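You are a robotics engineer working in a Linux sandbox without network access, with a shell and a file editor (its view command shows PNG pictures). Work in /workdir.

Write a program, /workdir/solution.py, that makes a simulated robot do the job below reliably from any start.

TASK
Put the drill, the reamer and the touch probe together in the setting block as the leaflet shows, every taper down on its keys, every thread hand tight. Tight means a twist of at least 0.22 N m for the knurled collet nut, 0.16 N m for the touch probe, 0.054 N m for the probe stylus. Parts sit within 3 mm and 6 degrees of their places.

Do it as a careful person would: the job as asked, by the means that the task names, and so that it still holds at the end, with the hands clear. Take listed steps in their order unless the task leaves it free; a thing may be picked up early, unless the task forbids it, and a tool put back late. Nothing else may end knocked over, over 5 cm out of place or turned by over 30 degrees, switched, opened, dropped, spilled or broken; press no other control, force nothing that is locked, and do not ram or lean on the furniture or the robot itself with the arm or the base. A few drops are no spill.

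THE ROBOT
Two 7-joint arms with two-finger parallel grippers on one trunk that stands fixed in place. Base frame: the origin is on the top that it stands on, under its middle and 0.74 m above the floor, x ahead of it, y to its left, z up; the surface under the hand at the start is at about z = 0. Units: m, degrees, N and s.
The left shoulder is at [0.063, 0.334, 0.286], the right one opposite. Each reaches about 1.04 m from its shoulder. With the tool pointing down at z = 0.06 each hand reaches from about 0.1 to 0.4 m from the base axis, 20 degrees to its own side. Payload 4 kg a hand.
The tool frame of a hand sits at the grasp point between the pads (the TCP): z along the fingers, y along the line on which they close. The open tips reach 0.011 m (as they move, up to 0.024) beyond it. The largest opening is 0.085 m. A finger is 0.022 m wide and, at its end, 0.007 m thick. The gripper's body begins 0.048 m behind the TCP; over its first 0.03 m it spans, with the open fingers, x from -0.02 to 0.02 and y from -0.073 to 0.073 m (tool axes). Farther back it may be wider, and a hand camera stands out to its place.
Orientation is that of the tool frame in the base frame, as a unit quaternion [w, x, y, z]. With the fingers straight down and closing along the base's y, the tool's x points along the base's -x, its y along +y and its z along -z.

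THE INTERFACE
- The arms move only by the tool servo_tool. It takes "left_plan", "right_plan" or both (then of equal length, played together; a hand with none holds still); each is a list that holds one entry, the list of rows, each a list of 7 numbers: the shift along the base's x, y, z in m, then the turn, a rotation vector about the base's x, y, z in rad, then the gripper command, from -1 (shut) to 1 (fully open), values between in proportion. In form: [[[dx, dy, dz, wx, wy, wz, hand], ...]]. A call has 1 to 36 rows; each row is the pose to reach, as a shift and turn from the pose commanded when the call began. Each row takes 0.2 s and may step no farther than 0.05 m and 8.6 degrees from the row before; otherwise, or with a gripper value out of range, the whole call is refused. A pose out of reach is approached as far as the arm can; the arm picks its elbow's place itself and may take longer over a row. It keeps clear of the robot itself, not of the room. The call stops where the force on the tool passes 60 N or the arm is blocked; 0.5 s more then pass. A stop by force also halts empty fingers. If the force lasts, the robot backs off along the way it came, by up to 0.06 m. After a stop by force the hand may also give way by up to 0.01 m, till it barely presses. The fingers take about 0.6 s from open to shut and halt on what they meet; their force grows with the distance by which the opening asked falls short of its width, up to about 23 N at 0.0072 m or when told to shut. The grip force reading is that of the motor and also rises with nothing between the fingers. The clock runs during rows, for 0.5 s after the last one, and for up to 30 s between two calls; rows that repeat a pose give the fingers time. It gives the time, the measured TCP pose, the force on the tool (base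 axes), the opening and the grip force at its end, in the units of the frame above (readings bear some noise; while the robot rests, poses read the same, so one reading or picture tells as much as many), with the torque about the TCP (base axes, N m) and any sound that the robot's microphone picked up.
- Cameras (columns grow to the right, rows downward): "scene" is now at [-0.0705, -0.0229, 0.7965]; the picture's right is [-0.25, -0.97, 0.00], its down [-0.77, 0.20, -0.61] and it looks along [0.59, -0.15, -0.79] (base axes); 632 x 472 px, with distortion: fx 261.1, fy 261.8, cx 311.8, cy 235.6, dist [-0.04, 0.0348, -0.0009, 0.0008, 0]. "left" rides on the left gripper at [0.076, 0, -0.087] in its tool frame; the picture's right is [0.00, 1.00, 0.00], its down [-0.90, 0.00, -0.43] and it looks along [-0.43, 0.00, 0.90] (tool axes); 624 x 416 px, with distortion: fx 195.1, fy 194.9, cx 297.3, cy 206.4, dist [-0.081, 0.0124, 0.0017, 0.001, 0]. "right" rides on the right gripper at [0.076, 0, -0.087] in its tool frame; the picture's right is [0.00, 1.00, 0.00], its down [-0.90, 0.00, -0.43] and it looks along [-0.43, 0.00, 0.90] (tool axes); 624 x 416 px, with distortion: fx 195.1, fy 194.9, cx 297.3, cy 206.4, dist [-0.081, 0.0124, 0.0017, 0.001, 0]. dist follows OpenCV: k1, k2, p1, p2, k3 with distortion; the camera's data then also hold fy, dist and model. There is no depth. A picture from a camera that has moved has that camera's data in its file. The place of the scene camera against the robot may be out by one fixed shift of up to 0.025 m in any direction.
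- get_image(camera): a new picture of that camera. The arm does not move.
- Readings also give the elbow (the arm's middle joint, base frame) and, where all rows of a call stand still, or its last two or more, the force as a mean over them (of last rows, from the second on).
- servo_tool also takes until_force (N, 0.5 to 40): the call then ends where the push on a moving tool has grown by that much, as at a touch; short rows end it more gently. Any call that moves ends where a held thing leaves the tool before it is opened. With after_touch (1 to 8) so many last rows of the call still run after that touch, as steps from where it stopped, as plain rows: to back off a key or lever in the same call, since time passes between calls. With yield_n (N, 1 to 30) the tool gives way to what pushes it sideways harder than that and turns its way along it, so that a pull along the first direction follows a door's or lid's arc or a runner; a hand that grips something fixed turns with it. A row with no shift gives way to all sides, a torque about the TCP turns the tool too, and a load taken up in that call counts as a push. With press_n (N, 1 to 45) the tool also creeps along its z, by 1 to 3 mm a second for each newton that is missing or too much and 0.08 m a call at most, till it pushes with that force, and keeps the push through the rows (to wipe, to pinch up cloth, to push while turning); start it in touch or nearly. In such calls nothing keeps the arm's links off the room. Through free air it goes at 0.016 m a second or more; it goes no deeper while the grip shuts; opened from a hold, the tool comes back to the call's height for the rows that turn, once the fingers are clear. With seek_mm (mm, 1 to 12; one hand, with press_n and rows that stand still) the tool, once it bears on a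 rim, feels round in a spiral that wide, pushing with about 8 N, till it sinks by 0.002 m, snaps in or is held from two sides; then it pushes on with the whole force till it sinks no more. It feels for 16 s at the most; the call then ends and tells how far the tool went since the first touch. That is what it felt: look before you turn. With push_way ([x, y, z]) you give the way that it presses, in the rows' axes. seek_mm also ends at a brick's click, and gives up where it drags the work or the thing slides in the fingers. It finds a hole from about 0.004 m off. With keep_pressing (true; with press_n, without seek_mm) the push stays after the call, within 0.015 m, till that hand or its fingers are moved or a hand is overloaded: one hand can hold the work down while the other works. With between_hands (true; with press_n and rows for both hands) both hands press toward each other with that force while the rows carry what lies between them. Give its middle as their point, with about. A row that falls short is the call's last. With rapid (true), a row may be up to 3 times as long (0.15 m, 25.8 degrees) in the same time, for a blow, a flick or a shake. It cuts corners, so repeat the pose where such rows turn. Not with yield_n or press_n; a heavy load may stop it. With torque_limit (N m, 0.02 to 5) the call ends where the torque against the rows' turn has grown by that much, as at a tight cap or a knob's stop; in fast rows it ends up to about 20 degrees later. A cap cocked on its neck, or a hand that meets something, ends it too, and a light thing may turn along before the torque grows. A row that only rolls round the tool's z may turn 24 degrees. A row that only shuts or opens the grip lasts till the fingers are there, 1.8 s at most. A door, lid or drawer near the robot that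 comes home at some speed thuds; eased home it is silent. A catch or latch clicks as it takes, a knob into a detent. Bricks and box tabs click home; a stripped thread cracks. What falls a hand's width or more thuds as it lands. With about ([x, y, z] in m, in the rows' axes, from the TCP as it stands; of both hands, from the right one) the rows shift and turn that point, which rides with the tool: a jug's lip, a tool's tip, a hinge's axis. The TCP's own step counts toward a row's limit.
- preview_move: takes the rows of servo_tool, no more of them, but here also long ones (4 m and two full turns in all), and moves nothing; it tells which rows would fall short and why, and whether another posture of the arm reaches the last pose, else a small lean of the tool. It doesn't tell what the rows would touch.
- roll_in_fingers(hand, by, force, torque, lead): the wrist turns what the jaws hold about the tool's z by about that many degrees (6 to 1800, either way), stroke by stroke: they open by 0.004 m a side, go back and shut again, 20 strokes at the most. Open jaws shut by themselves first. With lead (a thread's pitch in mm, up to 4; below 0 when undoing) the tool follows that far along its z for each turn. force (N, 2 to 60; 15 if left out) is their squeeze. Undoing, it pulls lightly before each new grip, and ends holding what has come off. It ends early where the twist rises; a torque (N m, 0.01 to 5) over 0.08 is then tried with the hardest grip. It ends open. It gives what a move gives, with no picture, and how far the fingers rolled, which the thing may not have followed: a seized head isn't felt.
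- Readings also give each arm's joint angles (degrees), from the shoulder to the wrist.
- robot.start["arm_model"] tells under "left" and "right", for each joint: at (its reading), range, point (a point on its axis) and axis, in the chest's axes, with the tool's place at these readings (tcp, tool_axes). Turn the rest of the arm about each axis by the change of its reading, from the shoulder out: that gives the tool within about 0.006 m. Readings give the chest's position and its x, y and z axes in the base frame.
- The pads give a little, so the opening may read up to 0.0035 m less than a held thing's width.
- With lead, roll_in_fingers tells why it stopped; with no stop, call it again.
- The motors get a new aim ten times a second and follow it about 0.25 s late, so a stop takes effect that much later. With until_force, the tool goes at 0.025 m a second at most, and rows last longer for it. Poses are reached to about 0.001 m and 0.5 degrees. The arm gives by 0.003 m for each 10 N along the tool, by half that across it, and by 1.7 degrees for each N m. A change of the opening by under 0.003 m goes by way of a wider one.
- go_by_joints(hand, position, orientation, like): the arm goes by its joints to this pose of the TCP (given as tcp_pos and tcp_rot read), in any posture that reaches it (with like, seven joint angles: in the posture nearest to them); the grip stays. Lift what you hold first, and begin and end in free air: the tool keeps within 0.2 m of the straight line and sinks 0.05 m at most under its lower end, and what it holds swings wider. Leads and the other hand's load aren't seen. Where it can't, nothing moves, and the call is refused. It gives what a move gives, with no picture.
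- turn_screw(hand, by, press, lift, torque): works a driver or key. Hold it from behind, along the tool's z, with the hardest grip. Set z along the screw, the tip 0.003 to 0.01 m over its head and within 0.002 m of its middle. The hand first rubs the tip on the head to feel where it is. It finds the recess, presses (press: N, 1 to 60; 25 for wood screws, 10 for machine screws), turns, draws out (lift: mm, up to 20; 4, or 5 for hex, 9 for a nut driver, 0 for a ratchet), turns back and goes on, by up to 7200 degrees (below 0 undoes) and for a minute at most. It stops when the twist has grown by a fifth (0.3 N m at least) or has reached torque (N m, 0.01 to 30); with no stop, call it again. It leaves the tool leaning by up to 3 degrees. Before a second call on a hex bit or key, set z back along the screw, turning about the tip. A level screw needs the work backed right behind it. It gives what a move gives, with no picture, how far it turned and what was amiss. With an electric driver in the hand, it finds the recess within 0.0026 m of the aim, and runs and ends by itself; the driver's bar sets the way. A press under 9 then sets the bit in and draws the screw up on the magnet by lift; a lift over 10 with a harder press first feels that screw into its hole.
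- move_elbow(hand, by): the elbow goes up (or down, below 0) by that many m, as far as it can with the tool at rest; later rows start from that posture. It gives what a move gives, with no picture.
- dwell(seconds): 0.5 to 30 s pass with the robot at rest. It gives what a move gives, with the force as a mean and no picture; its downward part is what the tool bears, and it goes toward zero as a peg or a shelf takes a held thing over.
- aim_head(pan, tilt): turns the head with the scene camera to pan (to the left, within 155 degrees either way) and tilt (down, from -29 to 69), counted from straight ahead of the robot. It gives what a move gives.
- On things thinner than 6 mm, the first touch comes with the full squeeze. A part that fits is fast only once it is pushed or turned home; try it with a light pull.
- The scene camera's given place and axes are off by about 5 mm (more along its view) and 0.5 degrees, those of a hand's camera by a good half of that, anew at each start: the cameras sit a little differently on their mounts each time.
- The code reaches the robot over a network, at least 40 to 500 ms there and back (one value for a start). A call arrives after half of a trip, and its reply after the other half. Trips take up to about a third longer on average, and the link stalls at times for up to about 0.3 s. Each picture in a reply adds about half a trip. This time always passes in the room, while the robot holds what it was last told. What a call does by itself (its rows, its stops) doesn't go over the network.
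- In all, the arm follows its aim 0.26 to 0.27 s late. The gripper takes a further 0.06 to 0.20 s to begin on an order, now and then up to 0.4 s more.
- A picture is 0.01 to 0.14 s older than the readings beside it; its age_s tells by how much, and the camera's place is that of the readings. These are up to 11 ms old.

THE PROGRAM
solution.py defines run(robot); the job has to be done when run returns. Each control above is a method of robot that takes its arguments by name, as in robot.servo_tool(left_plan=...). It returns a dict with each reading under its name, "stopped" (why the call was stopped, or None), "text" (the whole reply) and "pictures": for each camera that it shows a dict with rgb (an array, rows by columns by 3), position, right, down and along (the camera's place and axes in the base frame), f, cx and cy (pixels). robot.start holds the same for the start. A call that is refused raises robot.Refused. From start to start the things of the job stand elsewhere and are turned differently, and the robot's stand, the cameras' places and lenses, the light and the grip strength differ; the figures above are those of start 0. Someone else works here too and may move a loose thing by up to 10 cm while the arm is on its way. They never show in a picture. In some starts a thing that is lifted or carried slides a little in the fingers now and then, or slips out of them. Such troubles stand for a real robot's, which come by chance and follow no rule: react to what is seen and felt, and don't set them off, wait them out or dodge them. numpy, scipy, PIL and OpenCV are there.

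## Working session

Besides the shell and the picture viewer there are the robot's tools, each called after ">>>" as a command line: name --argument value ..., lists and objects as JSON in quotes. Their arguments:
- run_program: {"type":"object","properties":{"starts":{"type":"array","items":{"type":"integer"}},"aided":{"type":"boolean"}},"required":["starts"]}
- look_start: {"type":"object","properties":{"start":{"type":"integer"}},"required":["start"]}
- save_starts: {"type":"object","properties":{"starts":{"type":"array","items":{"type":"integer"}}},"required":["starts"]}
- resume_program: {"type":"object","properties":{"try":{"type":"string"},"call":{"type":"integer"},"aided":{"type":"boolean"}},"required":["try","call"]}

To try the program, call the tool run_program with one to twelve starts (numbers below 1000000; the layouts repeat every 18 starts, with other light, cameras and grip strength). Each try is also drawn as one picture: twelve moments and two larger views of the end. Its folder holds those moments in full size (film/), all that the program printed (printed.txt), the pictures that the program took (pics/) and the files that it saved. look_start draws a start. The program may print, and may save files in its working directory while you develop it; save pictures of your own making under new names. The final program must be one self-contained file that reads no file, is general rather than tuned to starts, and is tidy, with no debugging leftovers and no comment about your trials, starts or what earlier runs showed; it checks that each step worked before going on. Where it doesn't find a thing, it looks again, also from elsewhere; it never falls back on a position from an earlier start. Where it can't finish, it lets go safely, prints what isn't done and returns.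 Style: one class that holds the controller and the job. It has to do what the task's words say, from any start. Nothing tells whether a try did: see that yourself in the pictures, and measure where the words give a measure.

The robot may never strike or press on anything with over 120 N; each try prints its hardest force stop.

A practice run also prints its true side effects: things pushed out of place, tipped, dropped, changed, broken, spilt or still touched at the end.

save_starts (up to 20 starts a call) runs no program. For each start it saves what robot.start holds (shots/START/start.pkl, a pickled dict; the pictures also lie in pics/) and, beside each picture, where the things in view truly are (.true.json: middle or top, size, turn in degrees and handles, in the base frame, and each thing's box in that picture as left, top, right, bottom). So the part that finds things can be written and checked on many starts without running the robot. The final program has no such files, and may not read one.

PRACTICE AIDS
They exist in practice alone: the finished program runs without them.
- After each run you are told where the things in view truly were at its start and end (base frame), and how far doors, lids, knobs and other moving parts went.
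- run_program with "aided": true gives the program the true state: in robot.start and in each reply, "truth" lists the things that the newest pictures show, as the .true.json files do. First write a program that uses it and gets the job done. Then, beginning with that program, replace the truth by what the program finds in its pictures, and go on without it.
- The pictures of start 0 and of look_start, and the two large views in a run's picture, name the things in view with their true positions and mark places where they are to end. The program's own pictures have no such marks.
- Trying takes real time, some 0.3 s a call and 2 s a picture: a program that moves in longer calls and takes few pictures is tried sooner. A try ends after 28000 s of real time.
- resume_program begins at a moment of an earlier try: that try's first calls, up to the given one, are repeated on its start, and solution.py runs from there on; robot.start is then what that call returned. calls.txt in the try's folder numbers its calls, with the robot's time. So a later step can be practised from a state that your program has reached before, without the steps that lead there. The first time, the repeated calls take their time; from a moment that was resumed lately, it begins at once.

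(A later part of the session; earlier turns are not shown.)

```bash
cd /workdir/dev; cat a_geom.py b_parts.py
```

```text
"""Assembles a drill, a reamer and a touch probe in the setting block."""
from functools import lru_cache, partial
from itertools import product
from types import SimpleNamespace as Thing

import cv2
import numpy as np
from scipy import ndimage
from scipy.optimize import least_squares
from scipy.spatial.transform import Rotation

HANDS = ("left", "right")
OTHER = {"left": "right", "right": "left"}
X, Y, UP = np.eye(3)
DOWN = np.diag([-1.0, 1.0, -1.0])
MM = 0.001
FULL_OPENING = 0.085
CAMERA = np.array([0.076, 0.0, -0.087])


def unit(v):
    return v / np.maximum(np.linalg.norm(v, axis=-1, keepdims=True), 1e-12)


def norm(v):
    return np.linalg.norm(v, axis=-1)


def spin(axis, angle):
    """Rotation matrices about one unit axis, by an angle or an array of angles (rad)."""
    k = np.array([[0, -axis[2], axis[1]], [axis[2], 0, -axis[0]], [-axis[1], axis[0], 0]])
    angle = np.asarray(angle, float)[..., None, None]
    return np.eye(3) + np.sin(angle) * k + (1 - np.cos(angle)) * (k @ k)


def turn(axis, degrees):
    return spin(axis, np.radians(degrees))


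def from_rotvec(w):
    return Rotation.from_rotvec(w).as_matrix()


def to_rotvec(rot):
    return Rotation.from_matrix(rot).as_rotvec()


def heading(degrees):
    return turn(UP, degrees) @ X


def bearing(v):
    return np.degrees(np.arctan2(v[1], v[0]))


def angle_between(a, b):
    return np.degrees(np.arccos(np.clip(np.sum(unit(a) * unit(b), -1), -1, 1)))


def wrap(angle):
    return (angle + np.pi) % (2 * np.pi) - np.pi


def across(axis):
    """Two unit vectors square to an axis; the first is level."""
    a = np.cross(UP, axis)
    a = unit(a) if norm(a) > 1e-6 else X
    return a, np.cross(axis, a)


def swing(a, b):
    """The shortest rotation that takes unit vector a to b."""
    w = np.cross(a, b)
    return spin(unit(w) if norm(w) > 1e-9 else across(a)[0], np.arctan2(norm(w), a @ b))


@lru_cache(None)
def attitudes(tilts):
    """Tool axes that lean from straight down by some angles, to all sides and rolled all round."""
    return np.array([turn(UP, azimuth) @ turn(Y, tilt) @ DOWN @ turn(UP, roll) for tilt in tilts
                     for azimuth in range(0, 360, 30) for roll in ((0, 90, 180, 270) if tilt else (0,))])


def at_height(p, z):
    return np.array([p[0], p[1], z])


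def tip_reach(opening):
    """How far the finger tips stand beyond the TCP at an opening."""
    lean = (opening / 2 - 0.0049) / 0.0572
    return min(0.024, 0.011 + 0.0572 * (np.sqrt(1 - lean ** 2) - 0.754))


def hand_spheres(opening):
    """Gripper, camera and wrist as spheres (x, y, z, radius) in the tool frame."""
    tip, half = tip_reach(opening), opening / 2
    finger = [(x, half + y, tip, 0) for x in (-0.011, 0.011) for y in (0, 0.007)]
    finger += [(x, half + 0.0035, tip - 0.0035, 0.0035) for x in (-0.008, 0, 0.008)]
    finger += [(x, half + 0.0065, tip - z, 0.0067) for x in (-0.0055, 0.0055) for z in (0.011, 0.019, 0.027, 0.035)]
    finger += [(x, half + y, tip - 0.049, 0.0105) for x in (-0.009, 0.009) for y in (0.011, 0.021)]
    knuckle, root = np.array([half + 0.023, tip - 0.05]), np.array([0.062, tip - 0.098])
    finger += [(x, *(knuckle + s * (root - knuckle)), 0.012) for x in (-0.005, 0.005) for s in (0.3, 0.65, 1.0)]
    body = [(0, y, -0.068, 0.021) for y in (-0.022, 0, 0.022)]
    body += [(0, y, -0.09, 0.023) for y in (-0.025, 0.025)]
    body += [(0, 0, -z, 0.042) for z in (0.125, 0.16, 0.195, 0.23)]
    body += [(0.081, 0, -0.099, 0.025), (0.05, 0, -0.115, 0.018), (-0.045, 0, -0.098, 0.021)]
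    body += [(0.06, y, -0.155, 0.023) for y in (-0.028, 0, 0.028)]
    return np.array(finger + [(x, -y, z, r) for x, y, z, r in finger] + body)


def box(centre, rot, half):
    return ("box", np.asarray(centre, float), rot, np.asarray(half, float))


def rod(a, b, radius):
    a, b = np.asarray(a, float), np.asarray(b, float)
    return ("rod", (a + b) / 2, unit(b - a), np.array([radius, norm(b - a) / 2]))


def solid_distance(solid, points):
    """Signed distance of points from a box or a cylinder."""
    kind, centre, frame, half = solid
    d = points - centre
    if kind == "box":
        out = np.abs(d @ frame) - half
    else:
        h = d @ frame
        out = np.stack([np.sqrt(np.maximum(np.sum(d * d, -1) - h * h, 0)), np.abs(h)], -1) - half
    return norm(np.maximum(out, 0)) + np.minimum(out.max(-1), 0)


def clearance(spheres, solids, limit=0.06):
    """Least gap, up to a limit, between each set of spheres (..., n, 4) and the solids."""
    flat = spheres.reshape(-1, 4)
    gap = np.full(len(flat), limit)
    for solid in solids:
        reach = norm(solid[3]) + limit + flat[:, 3]
        d = flat[:, :3] - solid[1]
        near = np.flatnonzero(np.einsum("ij,ij->i", d, d) < reach * reach)
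        if len(near):
            gap[near] = np.minimum(gap[near], solid_distance(solid, flat[near, :3]) - flat[near, 3])
    return gap.reshape(spheres.shape[:-1]).min(-1)


def placed(spheres, pos, rot):
    """Spheres of the tool frame carried to one or many poses."""
    centres = np.einsum("...ij,nj->...ni", rot, spheres[:, :3]) + np.asarray(pos)[..., None, :]
    return np.concatenate([centres, np.broadcast_to(spheres[:, 3:], centres.shape[:-1] + (1,))], -1)


# ---------------------------------------------------------------- arm kinematics

def forward(arm, q):
    """Joint points, joint axes, TCP and tool axes for joint angles (..., 7) in rad."""
    q = np.asarray(q, float) - arm.at
    rot, shift = np.broadcast_to(np.eye(3), q.shape[:-1] + (3, 3)), np.zeros(q.shape[:-1] + (3,))
    points, axes = [], []
    for i in range(7):
        points.append(rot @ arm.points[i] + shift)
        axes.append(rot @ arm.axes[i])
        rot = rot @ spin(arm.axes[i], q[..., i])
        shift = points[-1] - rot @ arm.points[i]
    return np.stack(points, -2), np.stack(axes, -2), rot @ arm.tcp + shift, rot @ arm.tool


def make_arm(model, chest):
    arm = Thing(at=np.radians(model["at"]), limits=np.radians(model["range"]), points=model["point"] + chest,
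                axes=unit(np.array(model["axis"])), tcp=model["tcp"] + chest,
                tool=Rotation.from_matrix(np.transpose(model["tool_axes"])).as_matrix())
    arm.points, arm.axes, arm.tcp, arm.tool = forward(arm, np.zeros(7))
    arm.at = np.zeros(7)
    arm.limits[2], arm.limits[5, 0] = np.radians([-125, 125]), np.radians(5)
    arm.signs = np.sign(arm.axes.sum(1))
    arm.shoulder = at_height(arm.points[0], arm.points[1, 2])
    arm.upper, arm.fore, arm.hand = np.diff([*arm.points[[1, 3, 5], 2], arm.tcp[2]])
    return arm


def refine(arm, q, pos, rot, steps=4):
    """Newton steps from joint angles q toward a tool pose; returns the angles and what is missing."""
    for step in range(steps + 1):
        points, axes, tcp, tool = forward(arm, q)
        twist = np.cross(np.swapaxes(tool, -1, -2), np.swapaxes(rot, -1, -2)).sum(-2) / 2
        error = np.concatenate([pos - tcp, 0.2 * twist], -1)
        if step < steps:
            jac = np.concatenate([np.cross(axes, tcp[..., None, :] - points), 0.2 * axes], -1)
            square = np.swapaxes(jac, -1, -2) @ jac + 1e-5 * np.eye(6)
            q = q + np.clip((jac @ np.linalg.solve(square, error[..., None]))[..., 0], -0.4, 0.4)
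    return q, norm(error)


def postures(arm, pos, rot, swivels):
    """Rough joint angles (poses, postures, 7) for tool poses, with the elbow swivelled by each of some angles."""
    def euler(r, sign):
        return np.stack([np.arctan2(sign * r[..., 1, 2], sign * r[..., 0, 2]),
                         sign * np.arccos(np.clip(r[..., 2, 2], -1, 1)),
                         np.arctan2(sign * r[..., 2, 1], -sign * r[..., 2, 0])], -1)

    line = pos - arm.hand * rot[:, :, 2] - arm.shoulder
    span, line = norm(line), unit(line)
    bend = np.arccos(np.clip((span ** 2 - arm.upper ** 2 - arm.fore ** 2) / (2 * arm.upper * arm.fore), -1, 1))
    rise = np.arctan2(arm.fore * np.sin(bend), arm.upper + arm.fore * np.cos(bend))[:, None, None]
    side = unit(np.cross(UP, line))[:, None]
    top = np.cross(line[:, None], side)
    swivels = np.radians(swivels)[None, :, None]
    out = np.cos(swivels) * top + np.sin(swivels) * side
    upper = np.cos(rise) * line[:, None] + np.sin(rise) * out
    hinge = np.cross(out, line[:, None])
    frame = np.stack([np.cross(hinge, upper), hinge, upper], -1)
    wrist = np.swapaxes(frame @ spin(Y, bend)[:, None], -1, -2) @ (rot @ arm.tool.T)[:, None]
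    bends = np.broadcast_to(bend[:, None, None], frame.shape[:2] + (1,))
    return np.concatenate([np.concatenate([euler(frame, s), bends, euler(wrist, arm.signs[5])], -1)
                           for s in (1, -1)], 1) * arm.signs


def limit_room(arm, q):
    return np.minimum(q - arm.limits[:, 0], arm.limits[:, 1] - q)


def effort(a, b):
    """How far apart two postures are; the big joints count most."""
    return norm((b - a) * (1, 1, 0.8, 0.8, 0.5, 0.5, 0.35))


def link_spheres(points):
    """Upper arm, forearm and wrist as spheres, from the joint points."""
    rows = []
    for a, b, radius, count in ((1, 3, 0.056, 8), (3, 5, 0.05, 7), (5, 6, 0.046, 3)):
        for s in np.linspace(0, 1, count) if a < 5 else (0.25, 0.5):
            centre = points[..., a, :] * (1 - s) + points[..., b, :] * s
            rows.append(np.concatenate([centre, np.full(centre.shape[:-1] + (1,), radius)], -1))
    return np.stack(rows, -2)


# ---------------------------------------------------------------- the things of the job

BLACK, WHITE, RED, ORANGE, GOLD, TEAL, STEEL = range(7)

# Round things: (height, radius, colour up to the next point) in mm, along the axis as they stand in the end.
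TAPER = [(-64, 0, STEEL), (-64, 3.5, STEEL), (-62, 5.3, STEEL), (-58, 5.3, STEEL), (-56, 3.5, STEEL), (-51, 3.5, STEEL),
         (-51, 6.5, STEEL), (-47, 6.5, STEEL), (-47, 8.8, STEEL)]
FLANGE = [(0, 15.8), (0, 23), (10.5, 23), (12.5, 19.5), (14.5, 19.5), (16.5, 23), (21, 23)]
PROFILES = {
    "chuck": TAPER + [(h, r, BLACK) for h, r in FLANGE]
             + [(21, 16, BLACK), (31, 16, STEEL), (43, 16, STEEL), (43, 15.6, STEEL), (54, 15.6, STEEL), (54, 12.5, STEEL), (29, 9.5, STEEL), (29, 0, STEEL)],
    "shank": TAPER + [(h, r, STEEL) for h, r in FLANGE]
             + [(21, 16, STEEL), (30, 16, STEEL), (30, 6, STEEL), (43, 6, STEEL), (43, 0, STEEL)],
    "collet": [(0, 5.3, STEEL), (0, 9.6, STEEL), (26, 12.5, STEEL), (31, 12.5, STEEL), (34, 11.6, STEEL), (34, 5.6, BLACK)],
    "nut": [(0, 16.5, BLACK), (0, 21.5, BLACK), (22, 21.5, BLACK), (22, 20.5, BLACK), (27, 20.5, BLACK), (27, 9, BLACK),
            (23, 9, BLACK), (23, 16.5, BLACK)],
    "probe": [(14, 0, BLACK), (14, 6, BLACK), (0, 6, BLACK), (0, 22, BLACK), (14, 22, RED), (26, 22, WHITE), (28, 22, WHITE),
              (34, 15.5, WHITE), (34, 7.8, STEEL), (42, 7.8, STEEL), (42, 2.4, BLACK), (35, 2.4, BLACK), (35, 0, BLACK)],
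    "drill": [(0, 0, GOLD), (0, 5, GOLD), (86, 5, GOLD), (89, 0, GOLD)],
    "reamer": [(0, 0, STEEL), (0, 5, STEEL), (44, 5, STEEL), (46, 4.6, STEEL), (76, 4.6, STEEL), (76, 0, STEEL)],
    "stylus": [(0, 0, STEEL), (0, 2, STEEL), (6, 2, STEEL), (6, 6.3, STEEL), (20, 6.3, STEEL), (20, 1.7, STEEL),
               (48.5, 1.7, RED), (50, 3.1, RED), (52.7, 3.1, RED), (54.5, 1, RED), (54.5, 0, RED)],
    "socket": [(12, 0, STEEL), (12, 26.6, STEEL), (77.7, 26.6, STEEL), (77.7, 16.8, STEEL), (30, 9.5, STEEL), (30, 0, STEEL)],
    "cup": [(8, 0, RED), (8, 26.6, RED), (74, 26.6, RED), (74, 16.3, RED), (28, 10, RED), (28, 0, RED)],
}

# The same as cylinders (from, to, radius), for keeping clear of them.
HULLS = {
    "chuck": [(-64, -47, 6.5), (-47, -30, 11.3), (-30, -15, 13.5), (-15, 0, 15.8), (0, 21, 23), (21, 54, 16)],
    "shank": [(-64, -47, 6.5), (-47, -30, 11.3), (-30, -15, 13.5), (-15, 0, 15.8), (0, 21, 23), (21, 30, 16), (30, 43, 6)],
    "collet": [(0, 34, 12.5)],
    "nut": [(0, 27, 21.5)],
    "probe": [(0, 31, 22), (31, 42, 8)],
    "drill": [(0, 89, 5)],
    "reamer": [(0, 76, 5)],
    "stylus": [(0, 6, 2), (6, 20, 6.5), (20, 54.5, 3)],
}
HULLS = {kind: np.array(rods) * MM for kind, rods in HULLS.items()}

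# How each kind may rest on the bench (the rise of its axis in degrees), and the least score that counts as seeing it.
RESTS = {"chuck": (1, 15, -90), "nut": (90, -90, 0), "probe": (90, 0, -44), "shank": (0, 16), "collet": (90, -90, 7),
         "drill": (0, 90), "reamer": (0, 90), "stylus": (0, -8)}
LEANS = (-72, -22, -12, 12, 22, 72)
LEAST = {"chuck": 0.15, "nut": 0.28, "probe": 0.22, "shank": 0.075, "collet": 0.12, "drill": 0.2, "reamer": 0.12, "stylus": 0.12}

# What stays hidden of a part in its seat or in its hole of the board: all below this height on its axis.
SUNK = {"chuck": -0.001, "shank": -0.001, "collet": 0.025, "drill": 0.034, "reamer": 0.034, "nut": -0.001, "probe": -0.001,
        "stylus": 0.005}

# Heights over the bench of a part's origin: clear of what it goes on, on the rim of that, surely in or on, and home.
# Then the play that it has there.
SEATS = {kind: Thing(clear=clear, rim=rim, entered=entered, home=home, play=play)
         for kinds, clear, rim, entered, home, play in (
             (("chuck", "shank"), 0.152, 0.142, 0.11, 0.078, 0.003), (("collet",), 0.136, 0.132, 0.121, 0.108, 0.0025),
             (("drill", "reamer"), 0.146, 0.142, 0.128, 0.108, 0.0012), (("nut",), 0.203, 0.132, 0.1275, 0.12, 0.0012),
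             (("probe",), 0.125, 0.121, 0.116, 0.108, 0.0016), (("stylus",), 0.154, 0.1505, 0.1486, 0.1445, 0.0011))
         for kind in kinds}

# Where to feel for a seat, in steps of its play: along the pads, where a part may have slid or swung, and across them.
# The second place is one on the rim, which tells how far the part stands out of the fingers.
PECKS = np.array([(0, 0), (0, 3)] + sorted(((i + j % 2 / 2, 0.87 * j) for i in range(-5, 6) for j in range(-2, 3)),
                                             key=lambda peck: np.hypot(0.4 * peck[0], peck[1]))[:27])

# Pitch (mm) and the twist (N m) to tighten with, well over what the task asks for.
THREADS = {"nut": (1.5, 0.4), "probe": (1.5, 0.33), "stylus": (0.7, 0.11)}

# Where to hold: height on the axis, width, reach of the tips past that point, how firm that is, and the angles of the
# hand to the axis, best first. A weak grip may sag and serves to move a part aside; a slight one only to pull it along.
FIRM, WEAK, SLIGHT = range(3)
ASLANT = (0, 20, 35, 48, 60, 75, 90, 120, 135)
STEEP = (75, 60, 48, 90, 120, 135)
ACROSS = (90, 75, 110, 55, 130, 40, 145)
ON_HOLDER = [(0.012, 0.046, 0.013, FIRM, (55, 45, 65, 75, 35, 90, 110, 130)), (-0.014, 0.03, 0.011, SLIGHT, (90, 110, 130)),
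             (-0.034, 0.0245, 0.008, SLIGHT, ACROSS), (-0.057, 0.0106, 0.004, SLIGHT, ACROSS)]
GRIPS = {
    "chuck": ON_HOLDER + [(0.043, 0.0315, 0.011, FIRM, (0,)), (0.038, 0.0318, 0.011, WEAK, (75, 90, 55, 40))],
    "shank": ON_HOLDER + [(0.026, 0.032, 0.0035, FIRM, (0,)), (0.033, 0.032, 0.011, WEAK, (90, 75))],
    "collet": [(0.03, 0.025, 0.0045, FIRM, ASLANT[:2]), (0.0295, 0.025, 0.0075, FIRM, ASLANT[2:]),
               (0.02, 0.025, 0.008, WEAK, (90, 120, 135, 160, 180))],
    "drill": [(0.07, 0.01, 0.012, FIRM, ASLANT[:3]), (0.056, 0.01, 0.01, FIRM, STEEP), (0.025, 0.01, 0.01, WEAK, ACROSS),
              (0.08, 0.01, 0.005, SLIGHT, ACROSS), (0.007, 0.01, 0.005, SLIGHT, ACROSS)],
    "reamer": [(0.06, 0.0095, 0.012, FIRM, ASLANT[:3]), (0.054, 0.0095, 0.01, FIRM, STEEP), (0.025, 0.01, 0.01, WEAK, ACROSS),
               (0.069, 0.0095, 0.005, SLIGHT, ACROSS), (0.007, 0.01, 0.005, SLIGHT, ACROSS)],
    "nut": [(0.016, 0.043, 0.006, FIRM, ASLANT), (0.008, 0.043, 0.006, WEAK, (160, 180))],
    "probe": [(0.016, 0.044, 0.008, FIRM, ASLANT), (0.008, 0.044, 0.006, WEAK, (160, 180))],
    "stylus": [(0.015, 0.0128, 0.005, FIRM, ASLANT[:3]), (0.021, 0.0128, 0.005, FIRM, STEEP[:1]),
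               (0.018, 0.0128, 0.005, FIRM, STEEP[1:]), (0.045, 0.005, 0.004, SLIGHT, ACROSS)],
}

# The steps of the leaflet: what goes on which socket, counted from the left as seen from the front.
STEPS = [[("chuck", 0), ("chuck", 1), ("shank", 2)], [("collet", 0), ("collet", 1)], [("drill", 0), ("reamer", 1)],
         [("nut", 0), ("nut", 1)], [("probe", 2)], [("stylus", 2)]]

HOLDERS, CUTTERS, SQUAT = ("chuck", "shank"), ("drill", "reamer"), ("collet", "nut", "probe")
HOVER, LIFT, RELEASE = 0.06, 0.09, 0.014
GRAZE = -0.0015
PATIENCE = 2400
WALL = 0.39
HOLES = (-0.06, 0, 0.06)
HOLE_FLOORS = {"drill": 0.004, "reamer": 0.004, "stylus": 0.016}
SOCKETS = np.array([-0.1, 0, 0.1])
CUPS = np.array([-0.08, 0, 0.08])
LANDMARKS = {"block": [("socket", (x, 0, 0.0777)) for x in SOCKETS], "carrier": [("cup", (0, y, 0.074)) for y in CUPS]}
LEAFLET = turn(X, -28.9)


def part_solids(part):
    return [rod(part.pos + a * part.axis, part.pos + b * part.axis, r) for a, b, r in HULLS[part.kind]]


def part_spheres(kind, pos, axis):
    rows = []
    for a, b, r in HULLS[kind]:
        inset = min(0.7 * r, (b - a) / 2)
        for h in np.linspace(a + inset, b - inset, int((b - a - 2 * inset) / max(r, 0.008)) + 2):
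            rows.append((*(pos + h * axis), r))
    return np.array(rows)


def upright(axis):
    return abs(axis[2]) > 0.9999


def has_room(kind, pos, axis, solids):
    """Whether a part could be at a pose without reaching into the solids."""
    return clearance(part_spheres(kind, pos, axis), solids) > -max(0.003, 0.3 * HULLS[kind][:, 2].max())


def fixture_solids(name, pos, rot):
    """The block, carrier, board or leaflet at a place: its flat foot first, then what stands on it."""
    def slab(centre, half, frame=np.eye(3)):
        return box(pos + rot @ centre, rot @ frame, half)

    def post(x, y, top, radius):
        return rod(pos + rot @ (x, y, 0), pos + rot @ (x, y, top), radius)

    if name == "block":
        return [slab((0, 0, 0.006), (0.15, 0.04, 0.006))] + [post(x, 0, 0.084, 0.0265) for x in SOCKETS]
    if name == "carrier":
        return [slab((0, 0, 0.004), (0.05, 0.115, 0.004))] + [post(0, y, 0.074, 0.0275) for y in CUPS]
    if name == "board":
        return [slab((0, 0, 0.011), (0.05, 0.09, 0.011))]
    return [slab((0, 0, 0.002), (0.214, 0.1, 0.002)), slab((0, -0.023, 0.1325), (0.215, 0.007, 0.155), LEAFLET),
            slab((0, 0.04, 0.1), (0.015, 0.055, 0.1))]


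@lru_cache(None)
def grips_of(kind):
    """The ways to hold a kind of part, as its place in the tool frame, cheapest first; a squat one also by its ends."""
    grips = []
    for height, width, depth, hold, tilts in GRIPS[kind]:
        for rank, tilt in enumerate(tilts):
            for side, shallow in product((1, -1), (0, 0.35, 0.6, 0.8)) if tilt % 180 else [(1, 0)]:
                axis = turn(Y, -side * tilt) @ -UP
                corner = side * shallow * 0.011 * np.sign(90 - tilt)
                point = np.array([corner, 0, tip_reach(width) - (1 - shallow) * depth])
                grip = Thing(kind=kind, pos=point - height * axis, axis=axis, height=height, width=width, tilt=tilt,
                             hold=min(hold + (shallow > 0.5 + 0.2 * (hold == FIRM) and kind in HOLDERS), SLIGHT),
                             cost=0.3 * rank + 4 * shallow + 2 * hold + (tilt > 0 and kind not in HOLDERS))
                if clearance(hand_spheres(width), part_solids(grip)) > -0.002:
                    grips.append(grip)
    for side in (1, -1) if kind in SQUAT else ():
        length = HULLS[kind][-1, 1]
        grips.append(Thing(kind=kind, pos=np.array([0, -side * length / 2, tip_reach(length) - 0.005]), axis=side * Y,
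                           height=length / 2, width=length, tilt=90, hold=WEAK, cost=7))
    return sorted(grips, key=lambda grip: grip.cost)


def tool_poses(grip, pos, axis, solids, least, step=15):
    """The poses of the tool, all round the axis, that hold a part at a pose with a grip and keep off the solids."""
    y = turn(axis, np.arange(0, 360, step)) @ across(axis)[0]
    inner = X if grip.axis[1] else Y
    rot = np.stack([0 * y + axis, y, np.cross(axis, y)], -1) @ np.array([grip.axis, inner, np.cross(grip.axis, inner)])
    pos = pos - rot @ grip.pos
    shut = placed(hand_spheres(grip.width), pos, rot)
    keep = (rot[:, 2, 2] < -0.2) & ((shut[..., 2] - shut[..., 3]).min(-1) > least + 0.0005) & (clearance(shut, solids) > least)
    return pos[keep], rot[keep]


def push_poses(part, ahead, solids):
    """The poses of the tool with its shut fingers close behind a part and off the solids, and what each costs."""
    shut, body, frame = hand_spheres(0), part_spheres(part.kind, part.pos, part.axis), turn(UP, bearing(ahead))
    aside, sink, rot = map(np.array, zip(*product(np.linspace(-0.007, 0.007, 7), (1, 0), frame @ attitudes((0, 20, 40, 60, 75)))))
    pos = part.pos + middle_of(part.kind) * part.axis + aside[:, None] * frame[:, 1]
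    pos -= tip_reach(0) * rot[:, :, 2] * (1, 1, 0)
    fingers = placed(shut[shut[:, 2] > -0.015], pos, rot)
    drop = (fingers[..., 2] - fingers[..., 3]).min(-1) - pos[:, 2] + sink * (sags(part.kind, part.axis).max() - 0.002)
    apart = (fingers[:, :, None, :3] - drop[:, None, None, None] * UP - body[:, :3]) @ frame
    reach = (fingers[:, :, None, 3] + body[:, 3]) ** 2 - norm(apart[..., 1:]) ** 2
    back = np.where(reach > 0, apart[..., 0] + np.sqrt(np.abs(reach)), -1).max((1, 2)) + 0.003 + 0.15 * body[:, 3].max()
    pos -= drop[:, None] * UP + back[:, None] * ahead
    keep = (reach.max((1, 2)) > 0.003 ** 2) & (clearance(placed(shut, pos, rot), solids, 0.001) > GRAZE)
    return pos[keep], rot[keep], (100 * np.abs(aside) - sink + rot[:, 2, 2])[keep]
```

```bash
cd /workdir/dev; cat g_job.py; cat h_run.txt
```

```text
    # ------------------------------------------------------------ planning how to hold a part

    def plan_pick(self, hand, part, grip, move=LIFT * UP, spin_room=0):
        """The best way for a hand to come to a part with a grip, and to move it or else to twist it."""
        others, best = self.things([part]), None
        pos, rot = tool_poses(grip, part.pos, part.axis, others, 0.0003)
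        for margin, price in ((0.02, 0), (0.012, 0.8), (0.007, 2)) if len(pos) else ():
            opening = grip.width + margin
            gap = clearance(placed(hand_spheres(opening), pos, rot), others)
            costs = price + 2 * ramp(gap, 0.01, 0) + 8 * np.abs(rot[:, 2, 1])
            chains = []
            for p, r in zip(pos, rot):
                way = [p - back * r[:, 2] for back in (HOVER, 0.04, 0.025, 0.012, 0)]
                turns = [turn(UP, -angle) @ r for angle in range(20, spin_room + 1, 20)]
                way += [p] * len(turns) or [p + share * move for share in (0.12, 0.3, 0.5, 0.75, 1)]
                chains.append((np.array(way), np.array([r] * (len(way) - len(turns)) + turns)))
            found = self.choose(hand, chains, costs, others, 0.0005, opening=opening, load=np.zeros((0, 4)), alone=True)
            if found and (best is None or found.cost < best.cost):
                best = Thing(**vars(found), part=part, hand=hand, grip=grip, opening=opening, rot=rot[found.index], move=move)
            if best and gap[best.index] > 0.008:
                break
        return best

    def plan_put(self, hand, part, grip, targets, start=None):
        """The best way to bring a part to one of some targets (position, axis, rise over it) and to draw back."""
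        others, least, chains, goals = self.things([part]), -0.0005 if self.held[hand] else 0.001, [], []
        for target in targets:
            for p, r in zip(*tool_poses(grip, *target[:2], others, least - 0.0005, 15 if len(targets) < 3 else 45)):
                way = [p + rise * UP for rise in np.linspace(target[2], 0, 5)] + [p - back * r[:, 2] for back in (0.03, HOVER)]
                chains.append((np.array(way), np.array([r] * 7)))
                goals.append((target, r))
        best = self.choose(hand, chains, [3 * abs(r[2, 1]) for _, r in goals], others, least, start,
                           opening=grip.width + RELEASE, load=np.zeros((0, 4)), alone=True)
        return best and Thing(**vars(best), target=goals[best.index][0], rot=goals[best.index][1])

    def plan(self, part, targets, hold, hands, move=LIFT * UP):
        """The best hand, grip and way to make a move with a part and to take it on to one of some targets, or None."""
        best = None
        for grip, hand in product(grips_of(part.kind), hands):
            price = grip.cost + 1.2 * (hand != self.active)
            if grip.hold > hold or (best and price + 0.5 + best.total / 5 > best.total):
                continue
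            pick = self.plan_pick(hand, part, grip, move)
            if pick and not (best and price + pick.cost > best.total):
                put = self.plan_put(hand, part, grip, targets, pick.last) if targets else Thing(cost=0)
                if put and not (best and price + pick.cost + put.cost > best.total):
                    best = Thing(**vars(pick), total=price + pick.cost + put.cost, targets=targets)
        return best

    def seat_target(self, kind, socket):
        seat = SEATS[kind]
        return [(self.socket(socket, seat.entered - 0.003), UP, seat.clear - seat.entered + 0.025)]

    def free_targets(self, part, rise):
        """Poses for a part on a clear piece of the bench near the block, with its axis rising at an angle."""
        grid = ground_grid(self.work, self.places["block"][1], 0.45, 0.27, 0.03).reshape(-1, 3)
        gap = clearance(np.c_[grid + 0.01 * UP, np.zeros(len(grid))][:, None], self.things() + self.trunk + self.feet(0.15), 0.11)
        spots = peaks(grid, 8 * gap - norm(grid - self.work) + self.random.uniform(0, 0.1, len(grid)) - 9 * (gap < 0.075), 0.08, 4)
        axes = turn(UP, self.random.uniform(0, 60) + np.arange(0, 360, 60 if abs(rise) < 90 else 360)) @ turn(Y, -rise) @ X
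        return [(spot + (sags(part.kind, axis).max() + 0.002) * UP - middle_of(part.kind) * axis, axis, LIFT)
                for spot in spots for axis in axes]

    def plan_seat(self, part, socket, hands=HANDS):
        """A way to take a part straight to its socket."""
        return self.plan(part, self.seat_target(part.kind, socket), FIRM, hands)

    def plan_aside(self, part, hands=HANDS):
        """A way to set a part down where it is easier to get at: on its foot if it can stand, else on its side."""
        for rise in (90, 0)[90 not in RESTS[part.kind]:]:
            plan = self.plan(part, self.free_targets(part, rise), WEAK, hands)
            if plan:
                return plan
        return None

    def ways_out(self, part, apart, most):
        """Straight moves along the bench that bring a part into the open, best first."""
        moves = np.array([length * heading(angle) for length in (0.025, 0.045, 0.07, 0.1) for angle in range(0, 360, 6)])
        body = part_spheres(part.kind, part.pos + 0.002 * UP, part.axis)
        way = placed(body, np.linspace(0 * moves, moves, 12), np.eye(3))
        walls = [box(centre + UP * (half[2] - 0.002), rot, 2 * half * (0.5, 0.5, 1)) for _, centre, rot, half in self.plates()
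                 if centre[2] + half[2] > (body[:, 2] - body[:, 3]).min() + 0.002]
        gap = clearance(way, self.screens([part]) + walls + self.trunk + self.walls + self.feet(0.06), 0.07)
        gain = 30 * (gap[-1] - gap[0]) + 2 * (norm(part.pos - self.work) - norm(part.pos + moves - self.work))
        good = (gain > 0.06) & (gap.min(0) > min(gap[0, 0], 0) - 0.002)
        gain += 0.5 * np.abs(unit(moves) @ part.axis) + self.random.uniform(0, 0.1, len(moves))
        return peaks(moves[good], gain[good], apart, most)

    def plan_pull(self, part, hands=HANDS):
        """A way to pull a part along the bench, out of a place where it cannot be lifted."""
        return next(filter(None, (self.plan(part, [], SLIGHT, hands, move) for move in self.ways_out(part, 0.029, 5))), None)

    def plan_push(self, part, hands=HANDS):
        """A way to push a part out of a place where it cannot be gripped, with the shut fingers behind it."""
        others, shut = self.things([part]), hand_spheres(0)
        for move in self.ways_out(part, 0.004, 120):
            pos, rot, costs = push_poses(part, unit(move), others + self.walls)
            move = move + 0.005 * unit(move)
            way = np.stack([pos - back * rot[:, :, 2] for back in (HOVER, 0.03, 0.012)]
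                           + [pos + share * move for share in np.linspace(0, 1, 7)] + [pos + move - HOVER * rot[:, :, 2]], 1)
            spheres = placed(shut, way, rot[:, None])
            gap = clearance(spheres, others + self.walls, 0.008).min(-1)
            good = (gap > GRAZE) & (clearance(spheres[:, :4], part_solids(part), 0.008).min(-1) > 0.001)
            chains = [(p, np.array([r] * len(p))) for p, r in zip(way[good], rot[good])]
            for hand in sorted(hands, key=lambda hand: hand != self.active):
                best = self.choose(hand, chains, (costs - 200 * gap)[good], others, GRAZE, opening=0, load=np.zeros((0, 4)), alone=True)
                if best:
                    pos, rot = pos[good][best.index], rot[good][best.index]
                    grip = Thing(kind=part.kind, pos=(part.pos - pos) @ rot, axis=part.axis @ rot, height=0, width=0, tilt=90)
                    return Thing(**vars(best), part=part, hand=hand, grip=grip, opening=0, rot=rot, move=move, targets=[])
        return None

    def plan_room(self, part):
        """A way to move another part, if that is what keeps the hand from this one."""
        others = [other for other in self.loose() if other is not part and self.shape(other) == other.kind]
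        for other in sorted(others, key=lambda other: norm(other.pos - part.pos))[:3]:
            pos, other.pos = other.pos, None
            helps = self.plan(part, [], WEAK, HANDS)
            other.pos = pos
            for planner in (self.plan_aside, self.plan_pull) if helps else ():
                plan = planner(other)
                if plan:
                    return plan, partial(planner, other)
        return None, None

    # ------------------------------------------------------------ handling a part

    def approach(self, hand, pos, rot, back, **options):
        """Comes to a pose from the side of back in shortening steps, which leaves the joints' friction little effect."""
        for left in (0.012, 0.005, 0):
            reply = self.line(hand, pos + left * back, rot, rest=int(left < 0.01), **options)
            if reply["stopped"]:
                return norm(self.pose(hand)[0] - pos)
        return 0

    def carry_pose(self, hand):
        pos, rot = self.pose(hand)
        grip = self.held[hand].grip
        return pos + rot @ grip.pos, rot @ grip.axis

    def holds_well(self, hand):
        return abs(self.gap(hand) - self.held[hand].grip.width + 0.0005) < 0.0035

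    def check_hold(self, hand):
        if self.gap(hand) < 0.0015:
            raise Setback(f"the {self.held[hand].kind} has slipped out")

    def fumble(self, hand, why):
        """Lets go of what is not the part as it was seen, and counts that part as missing."""
        part = self.held[hand]
        self.release(hand)
        self.give_up(part)
        raise Setback(f"the {part.kind} {why}")

    def take(self, plan, views=()):
        """Goes over a part, makes sure that it is still there, and grips it."""
        part, hand, grip = plan.part, plan.hand, plan.grip
        self.use(hand)
        self.fingers(hand, plan.opening)
        self.travel(hand, plan.first)
        if views:
            view = self.snap(hand)
            pos, axis, score = self.refit(part, [*views, view])
            fresh = judge(self.shape(part), [view], pos, axis, 0.01)
            print("   hover", round(score, 2), round(fresh, 2), round(in_sight(self.shape(part), view, pos, axis), 2), (pos - part.pos) * 1000, self.miss(part, pos, axis))  # DEBUG
            if norm(pos - part.pos) > 0.004 or (fresh < 0.4 * score and in_sight(self.shape(part), view, pos, axis) > 0.3):
                raise Setback(f"the {part.kind} has moved")
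            part.pos, part.axis = pos, axis
            self.tell_ends(part, [*views, view])
            if part.axis @ axis < 0:
                raise Setback(f"the {part.kind} lies the other way round")
        rot = swing(plan.rot @ grip.axis, part.axis) @ plan.rot
        if self.approach(hand, part.pos - rot @ grip.pos, rot, -rot[:, 2], until_force=8) > 0.003:
            raise Setback(f"the hand met something on its way to the {part.kind}")
        self.fingers(hand, 0)
        pos, rot = self.pose(hand)
        point, axis = (part.pos + grip.height * part.axis - pos) @ rot, grip.axis
        if grip.width:
            point, axis = point * (1, 0, 1), axis if axis[1] else unit(part.axis @ rot * (1, 0, 1))
        part.grip, part.askew = Thing(**{**vars(grip), "pos": point - grip.height * axis, "axis": axis}), False
        self.held[hand] = part
        if not self.holds_well(hand):
            self.fumble(hand, "is not between the fingers")
        self.inspect_grip(hand)  # DEBUG

    def lift(self, hand):
        if self.shift(hand, 0.03 * UP, step=0.005, until_force=25)["stopped"] and self.gap(hand) > 0.0015:
            self.fumble(hand, "is stuck")
        self.unseat(self.held[hand])
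        self.check_hold(hand)
        self.unhindered(hand, self.shift(hand, (LIFT - 0.03) * UP, step=0.015))

    def pull(self, hand, move):
        self.shift(hand, 0.002 * UP)
        self.shift(hand, move, step=0.004, until_force=10)
        self.shift(hand, -0.002 * UP)
        self.release(hand)

    def bring(self, hand, targets):
        """Carries the held part over the best of some targets; returns that target and the tool's axes there."""
        part = self.held[hand]
        put = self.plan_put(hand, part, part.grip, targets)
        if put is None:
            part.askew = True
            raise Setback(f"the {part.kind} cannot be brought to its place as it is held")
        self.travel(hand, put.first)
        self.inspect_grip(hand)  # DEBUG
        return put.target, swing(put.rot @ part.grip.axis, put.target[1]) @ put.rot

    def release(self, hand):
        """Lets go of the part where it is and draws the hand back."""
        part = self.held[hand]
        part.pos, part.axis = self.carry_pose(hand)
        if part.socket is not None:
            part.pos, part.axis = self.socket(part.socket, part.pos[2]), UP
        elif abs(part.axis[2]) > 0.985:
            part.axis = np.sign(part.axis[2]) * UP
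        self.fingers(hand, max(part.grip.width, self.gap(hand)) + RELEASE)
        self.held[hand] = None
        self.shift(hand, -self.pose(hand)[1][:, 2] * (HOVER if part.grip.tilt else LIFT), step=0.015)

    def set_down(self, hand, targets=None):
        """Puts the held part on a clear piece of the bench."""
        part = self.held[hand]
        for rise in (90, 0, 25, -25, 50, -50, 70, -90)[90 not in RESTS[part.kind]:] if targets is None else ():
            targets = self.free_targets(part, rise)
            if self.plan_put(hand, part, part.grip, targets):
                break
        (pos, _, _), rot = self.bring(hand, targets)
        pos = pos - rot @ part.grip.pos
        if not self.line(hand, pos + 0.015 * UP, rot, until_force=3)["stopped"]:
            self.line(hand, pos - 0.006 * UP, rot, step=0.002, until_force=3)
        self.check_hold(hand)
        self.release(hand)

    def press(self, hand):
        self.play(hand, [(np.zeros(3), np.zeros(3))] * 8, press_n=7, push_way=[0, 0, -1])

    def foot_height(self, hand):
        self.check_hold(hand)
        print("   foot", self.carry_pose(hand)[0] - self.socket(self.held[hand].aim, 0))  # DEBUG
        return self.carry_pose(hand)[0][2]

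    def sound(self, hand, place, rot, level):
        """Lowers the held part from a level over a place till it sinks no more; returns its height there."""
        part = self.held[hand]
        seat, base = SEATS[part.kind], place - rot @ part.grip.pos
        touched = self.approach(hand, base + level * UP, rot, UP, until_force=5)
        if not touched and level > seat.home + 0.05:
            touched = self.line(hand, base + (seat.home + 0.03) * UP, rot, step=0.005, rest=1, until_force=5)["stopped"]
        if not touched:
            self.line(hand, base + (seat.home - 0.003) * UP, rot, step=0.0025, until_force=4)
        height, before = self.foot_height(hand), np.inf
        while min(seat.entered, seat.home + 0.008) < height < before - 0.005:
            self.press(hand)
            height, before = self.foot_height(hand), height
        return height

    def insert(self, hand, socket):
        """Puts the held part into or onto its place; where it meets the rim, it feels for the place round about."""
        part = self.held[hand]
        part.aim = socket  # DEBUG
        seat = SEATS[part.kind]
        rot = self.bring(hand, self.seat_target(part.kind, socket))[1]
        level, rims, limit = seat.clear, [], seat.entered - 0.002 * (part.grip.tilt > 0)
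        for offset in seat.play * PECKS @ (np.cross(rot[:, 1], UP), rot[:, 1]):
            height = self.sound(hand, self.socket(socket, 0) + offset, rot, level)
            if height < limit:
                part.socket = socket
                return
            if height < seat.rim + 0.009:
                rims.append(height)
                limit = max(rims) - seat.rim + seat.entered
            level = min(height, seat.clear + 0.006) + 0.004
            self.shift(hand, (level + 0.012 - height) * UP, step=0.008)
        part.askew = True
        self.shift(hand, max(0, seat.clear + 0.02 - self.foot_height(hand)) * UP, step=0.01)
        raise Setback(f"the {part.kind} does not go in")

    def fasten(self, hand):
        """Turns a holder till it drops over its keys and they stop it, turns a thread tight, or presses a part home."""
        part = self.held[hand]
        part.tries += 1
        if part.kind in HOLDERS:
            reply = self.shift(hand, np.zeros(3), -np.radians(180) * UP, press_n=6, torque_limit=0.15)
            part.tight = "torque" in (reply["stopped"] or "")
        elif part.kind in THREADS:
            pitch, torque = THREADS[part.kind]
            for _ in range(2):
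                reply = self.call("roll_in_fingers", hand=hand, by=900, lead=pitch, torque=torque)
                self.opening[hand] = self.gap(hand)
                part.rolled += reply["fingers rolled"]
                part.tight = "torque asked" in (reply["stopped"] or "")
                if reply["stopped"]:
                    break
        else:
            self.press(hand)
            part.tight = True

    def unscrew(self, hand):
        pitch, torque = THREADS[self.held[hand].kind]
        for _ in range(2):
            if self.call("roll_in_fingers", hand=hand, by=-900, lead=-pitch, torque=1.5 * torque)["stopped"]:
                break
        self.fingers(hand, 0)

    # ------------------------------------------------------------ the job

    def pick_up(self, plan, replan):
        """Looks at a part closely, plans anew and grips it; returns the plan, or None if things have changed."""
        self.use(plan.hand)
        views = self.observe(plan.hand, plan.part)
        plan = views and (replan([plan.hand]) or replan())
        if plan:
            print("   plan", plan.part.kind, plan.hand, plan.grip.tilt, plan.grip.height, round(getattr(plan.grip, "cost", 0), 1), round(plan.opening, 3), round(plan.cost, 1), replan.func.__name__)  # DEBUG
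            self.take(plan, views)
        return plan or None

    def move_aside(self, plan, replan):
        plan = self.pick_up(plan, replan)
        if plan and plan.targets:
            self.lift(plan.hand)
            self.set_down(plan.hand, plan.targets)
        elif plan:
            self.pull(plan.hand, plan.move)

    def fetch(self, items):
        """Lifts a part for one of some empty places; where none can be taken as it lies, it makes one easier to get at."""
        for part in self.parts:
            if part.pos is None:
                self.hunt(part, [socket for kind, socket in items if kind == part.kind])
                if part.socket is not None:
                    return
        choices = [(part, socket) for kind, socket in items for part in self.loose() if part.kind == kind]
        if not choices:
            raise Setback(f"the {items[0][0]} was not found")
        for kind, socket in items:
            plans = [plan for part, place in choices if place == socket and (plan := self.plan_seat(part, socket))]
            if plans:
                plan = min(plans, key=lambda plan: plan.total)
                plan = self.pick_up(plan, partial(self.plan_seat, plan.part, socket))
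                if plan:
                    self.lift(plan.hand)
                return
        parts = [part for part in self.loose() if any(part is choice for choice, _ in choices)]
        for planner, part in product((self.plan_aside, self.plan_pull, self.plan_push), parts):
            plan = planner(part)
            if plan:
                return self.move_aside(plan, partial(planner, part))
        for part in parts:
            plan, replan = self.plan_room(part)
            if plan:
                return self.move_aside(plan, replan)
        for part in parts:
            self.letdowns.append((part.kind, part.pos))
            self.observe(self.active, part)
        raise Setback(f"the {parts[0].kind} cannot be gripped where it is")

    def deliver(self, hand, items):
        """Puts the held part in an empty place of its kind, or back on the bench if it is not held well for that."""
        part = self.held[hand]
        self.check_hold(hand)
        sockets = [socket for kind, socket in items if kind == part.kind and part.grip.hold == FIRM
                   and self.plan_put(hand, part, part.grip, self.seat_target(kind, socket))]
        if not sockets or part.askew or not self.holds_well(hand):
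            return self.set_down(hand)
        self.insert(hand, sockets[0])
        if part.grip.tilt == 0:
            self.fasten(hand)
        self.release(hand)

    def regrip(self, part):
        """Grips a part on its socket from above."""
        grip = next(grip for grip in grips_of(part.kind) if grip.tilt == 0)
        for hand in (self.active, OTHER[self.active]):
            plan = self.plan_pick(hand, part, grip, spin_room=180 if part.kind in HOLDERS else 20)
            if plan:
                return self.take(plan)
        raise Setback(f"the {part.kind} cannot be reached on its socket")

    def finish(self, part):
        """Measures a part on its socket; if it is not home and tight, fastens it further or takes it out again."""
        seat = SEATS[part.kind]
        self.measure(self.active, part)
        if part.pos is None:
            return
        home = part.pos[2] < seat.home + 0.003 and (part.kind not in THREADS or part.rolled > 700)
        part.done = home and part.tight
        if part.done:
            return
        jammed = part.tries > 2 or (part.tight and part.kind in THREADS)
        self.regrip(part)
        if part.pos[2] < seat.entered + 0.001 and not jammed:
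            self.fasten(self.active)
            self.release(self.active)
        else:
            if part.rolled:
                self.unscrew(self.active)
            self.lift(self.active)

    def advance(self, step):
        """Does what is next for a step of the leaflet."""
        placed_parts = [part for part in self.parts if (part.kind, part.socket) in step]
        empty = [item for item in step if item not in [(part.kind, part.socket) for part in placed_parts]]
        unfinished = [part for part in placed_parts if not part.done]
        if self.held[self.active]:
            self.deliver(self.active, empty)
        elif unfinished:
            self.finish(unfinished[0])
        else:
            self.fetch(empty)

    def recover(self):
        """After a setback: sees what the hand still holds, and gets it clear of the things round it."""
        hand = self.active
        part, (pos, rot) = self.held[hand], self.pose(hand)
        if part and part.socket is not None:
            self.release(hand)
        elif part and self.shift(hand, np.zeros(3), rest=1)[hand + "_opening"] < 0.0015:
            self.held[hand] = None
            self.lose(part, pos)
        if self.room(hand, self.joints(hand), self.things()) < 0.012:
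            self.shift(hand, 0.05 * (UP if self.held[hand] else -rot[:, 2]), step=0.01, until_force=15)

    def persist(self, action, finished, passes):
        """Repeats an action till its end is reached, through setbacks; returns what stands in the way, or None."""
        trouble, end = None, self.state["t"] + PATIENCE
        for _ in range(passes):
            if self.state["t"] > end:
                break
            try:
                print("==", self.state["t"], sum(p.done for p in self.parts))  # DEBUG
                if trouble:
                    self.recover()
                trouble = None
                action()
                if finished():
                    return None
            except (Setback, self.robot.Refused, ValueError) as setback:
                trouble = setback
                print("SETBACK", setback, "" if type(setback) is Setback else traceback.format_exc())  # DEBUG
        return trouble or "it does not come right"

    def open_items(self, step):
        return [item for item in step if item not in [(part.kind, part.socket) for part in self.parts if part.done]]

    def withdraw(self):
        """Sets down what the hand still holds and raises both arms."""
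        self.recover()
        if self.held[self.active]:
            self.set_down(self.active)
        for hand in (self.active, OTHER[self.active]) if "block" in self.places else ():
            self.park(hand)

    def work_through(self):
        """Does the steps of the leaflet in their order, gets the hands clear and tells how it went."""
        trouble = self.persist(self.explore, self.loose, 3)
        for step in STEPS:
            if not trouble:
                trouble = self.persist(partial(self.advance, step), lambda: not self.open_items(step), 14 + 10 * len(step))
        stuck = self.persist(self.withdraw, lambda: True, 4)
        if trouble:
            left = [f"{kind} on socket {socket + 1}" for step in STEPS for kind, socket in self.open_items(step)]
            print(f"Not done ({trouble}): {', '.join(left)}.")
        else:
            print("All parts are seated and the threads are tight.")
        if stuck:
            print(f"The hands are not clear ({stuck}).")


def run(robot):
    Job(robot).work_through()
```

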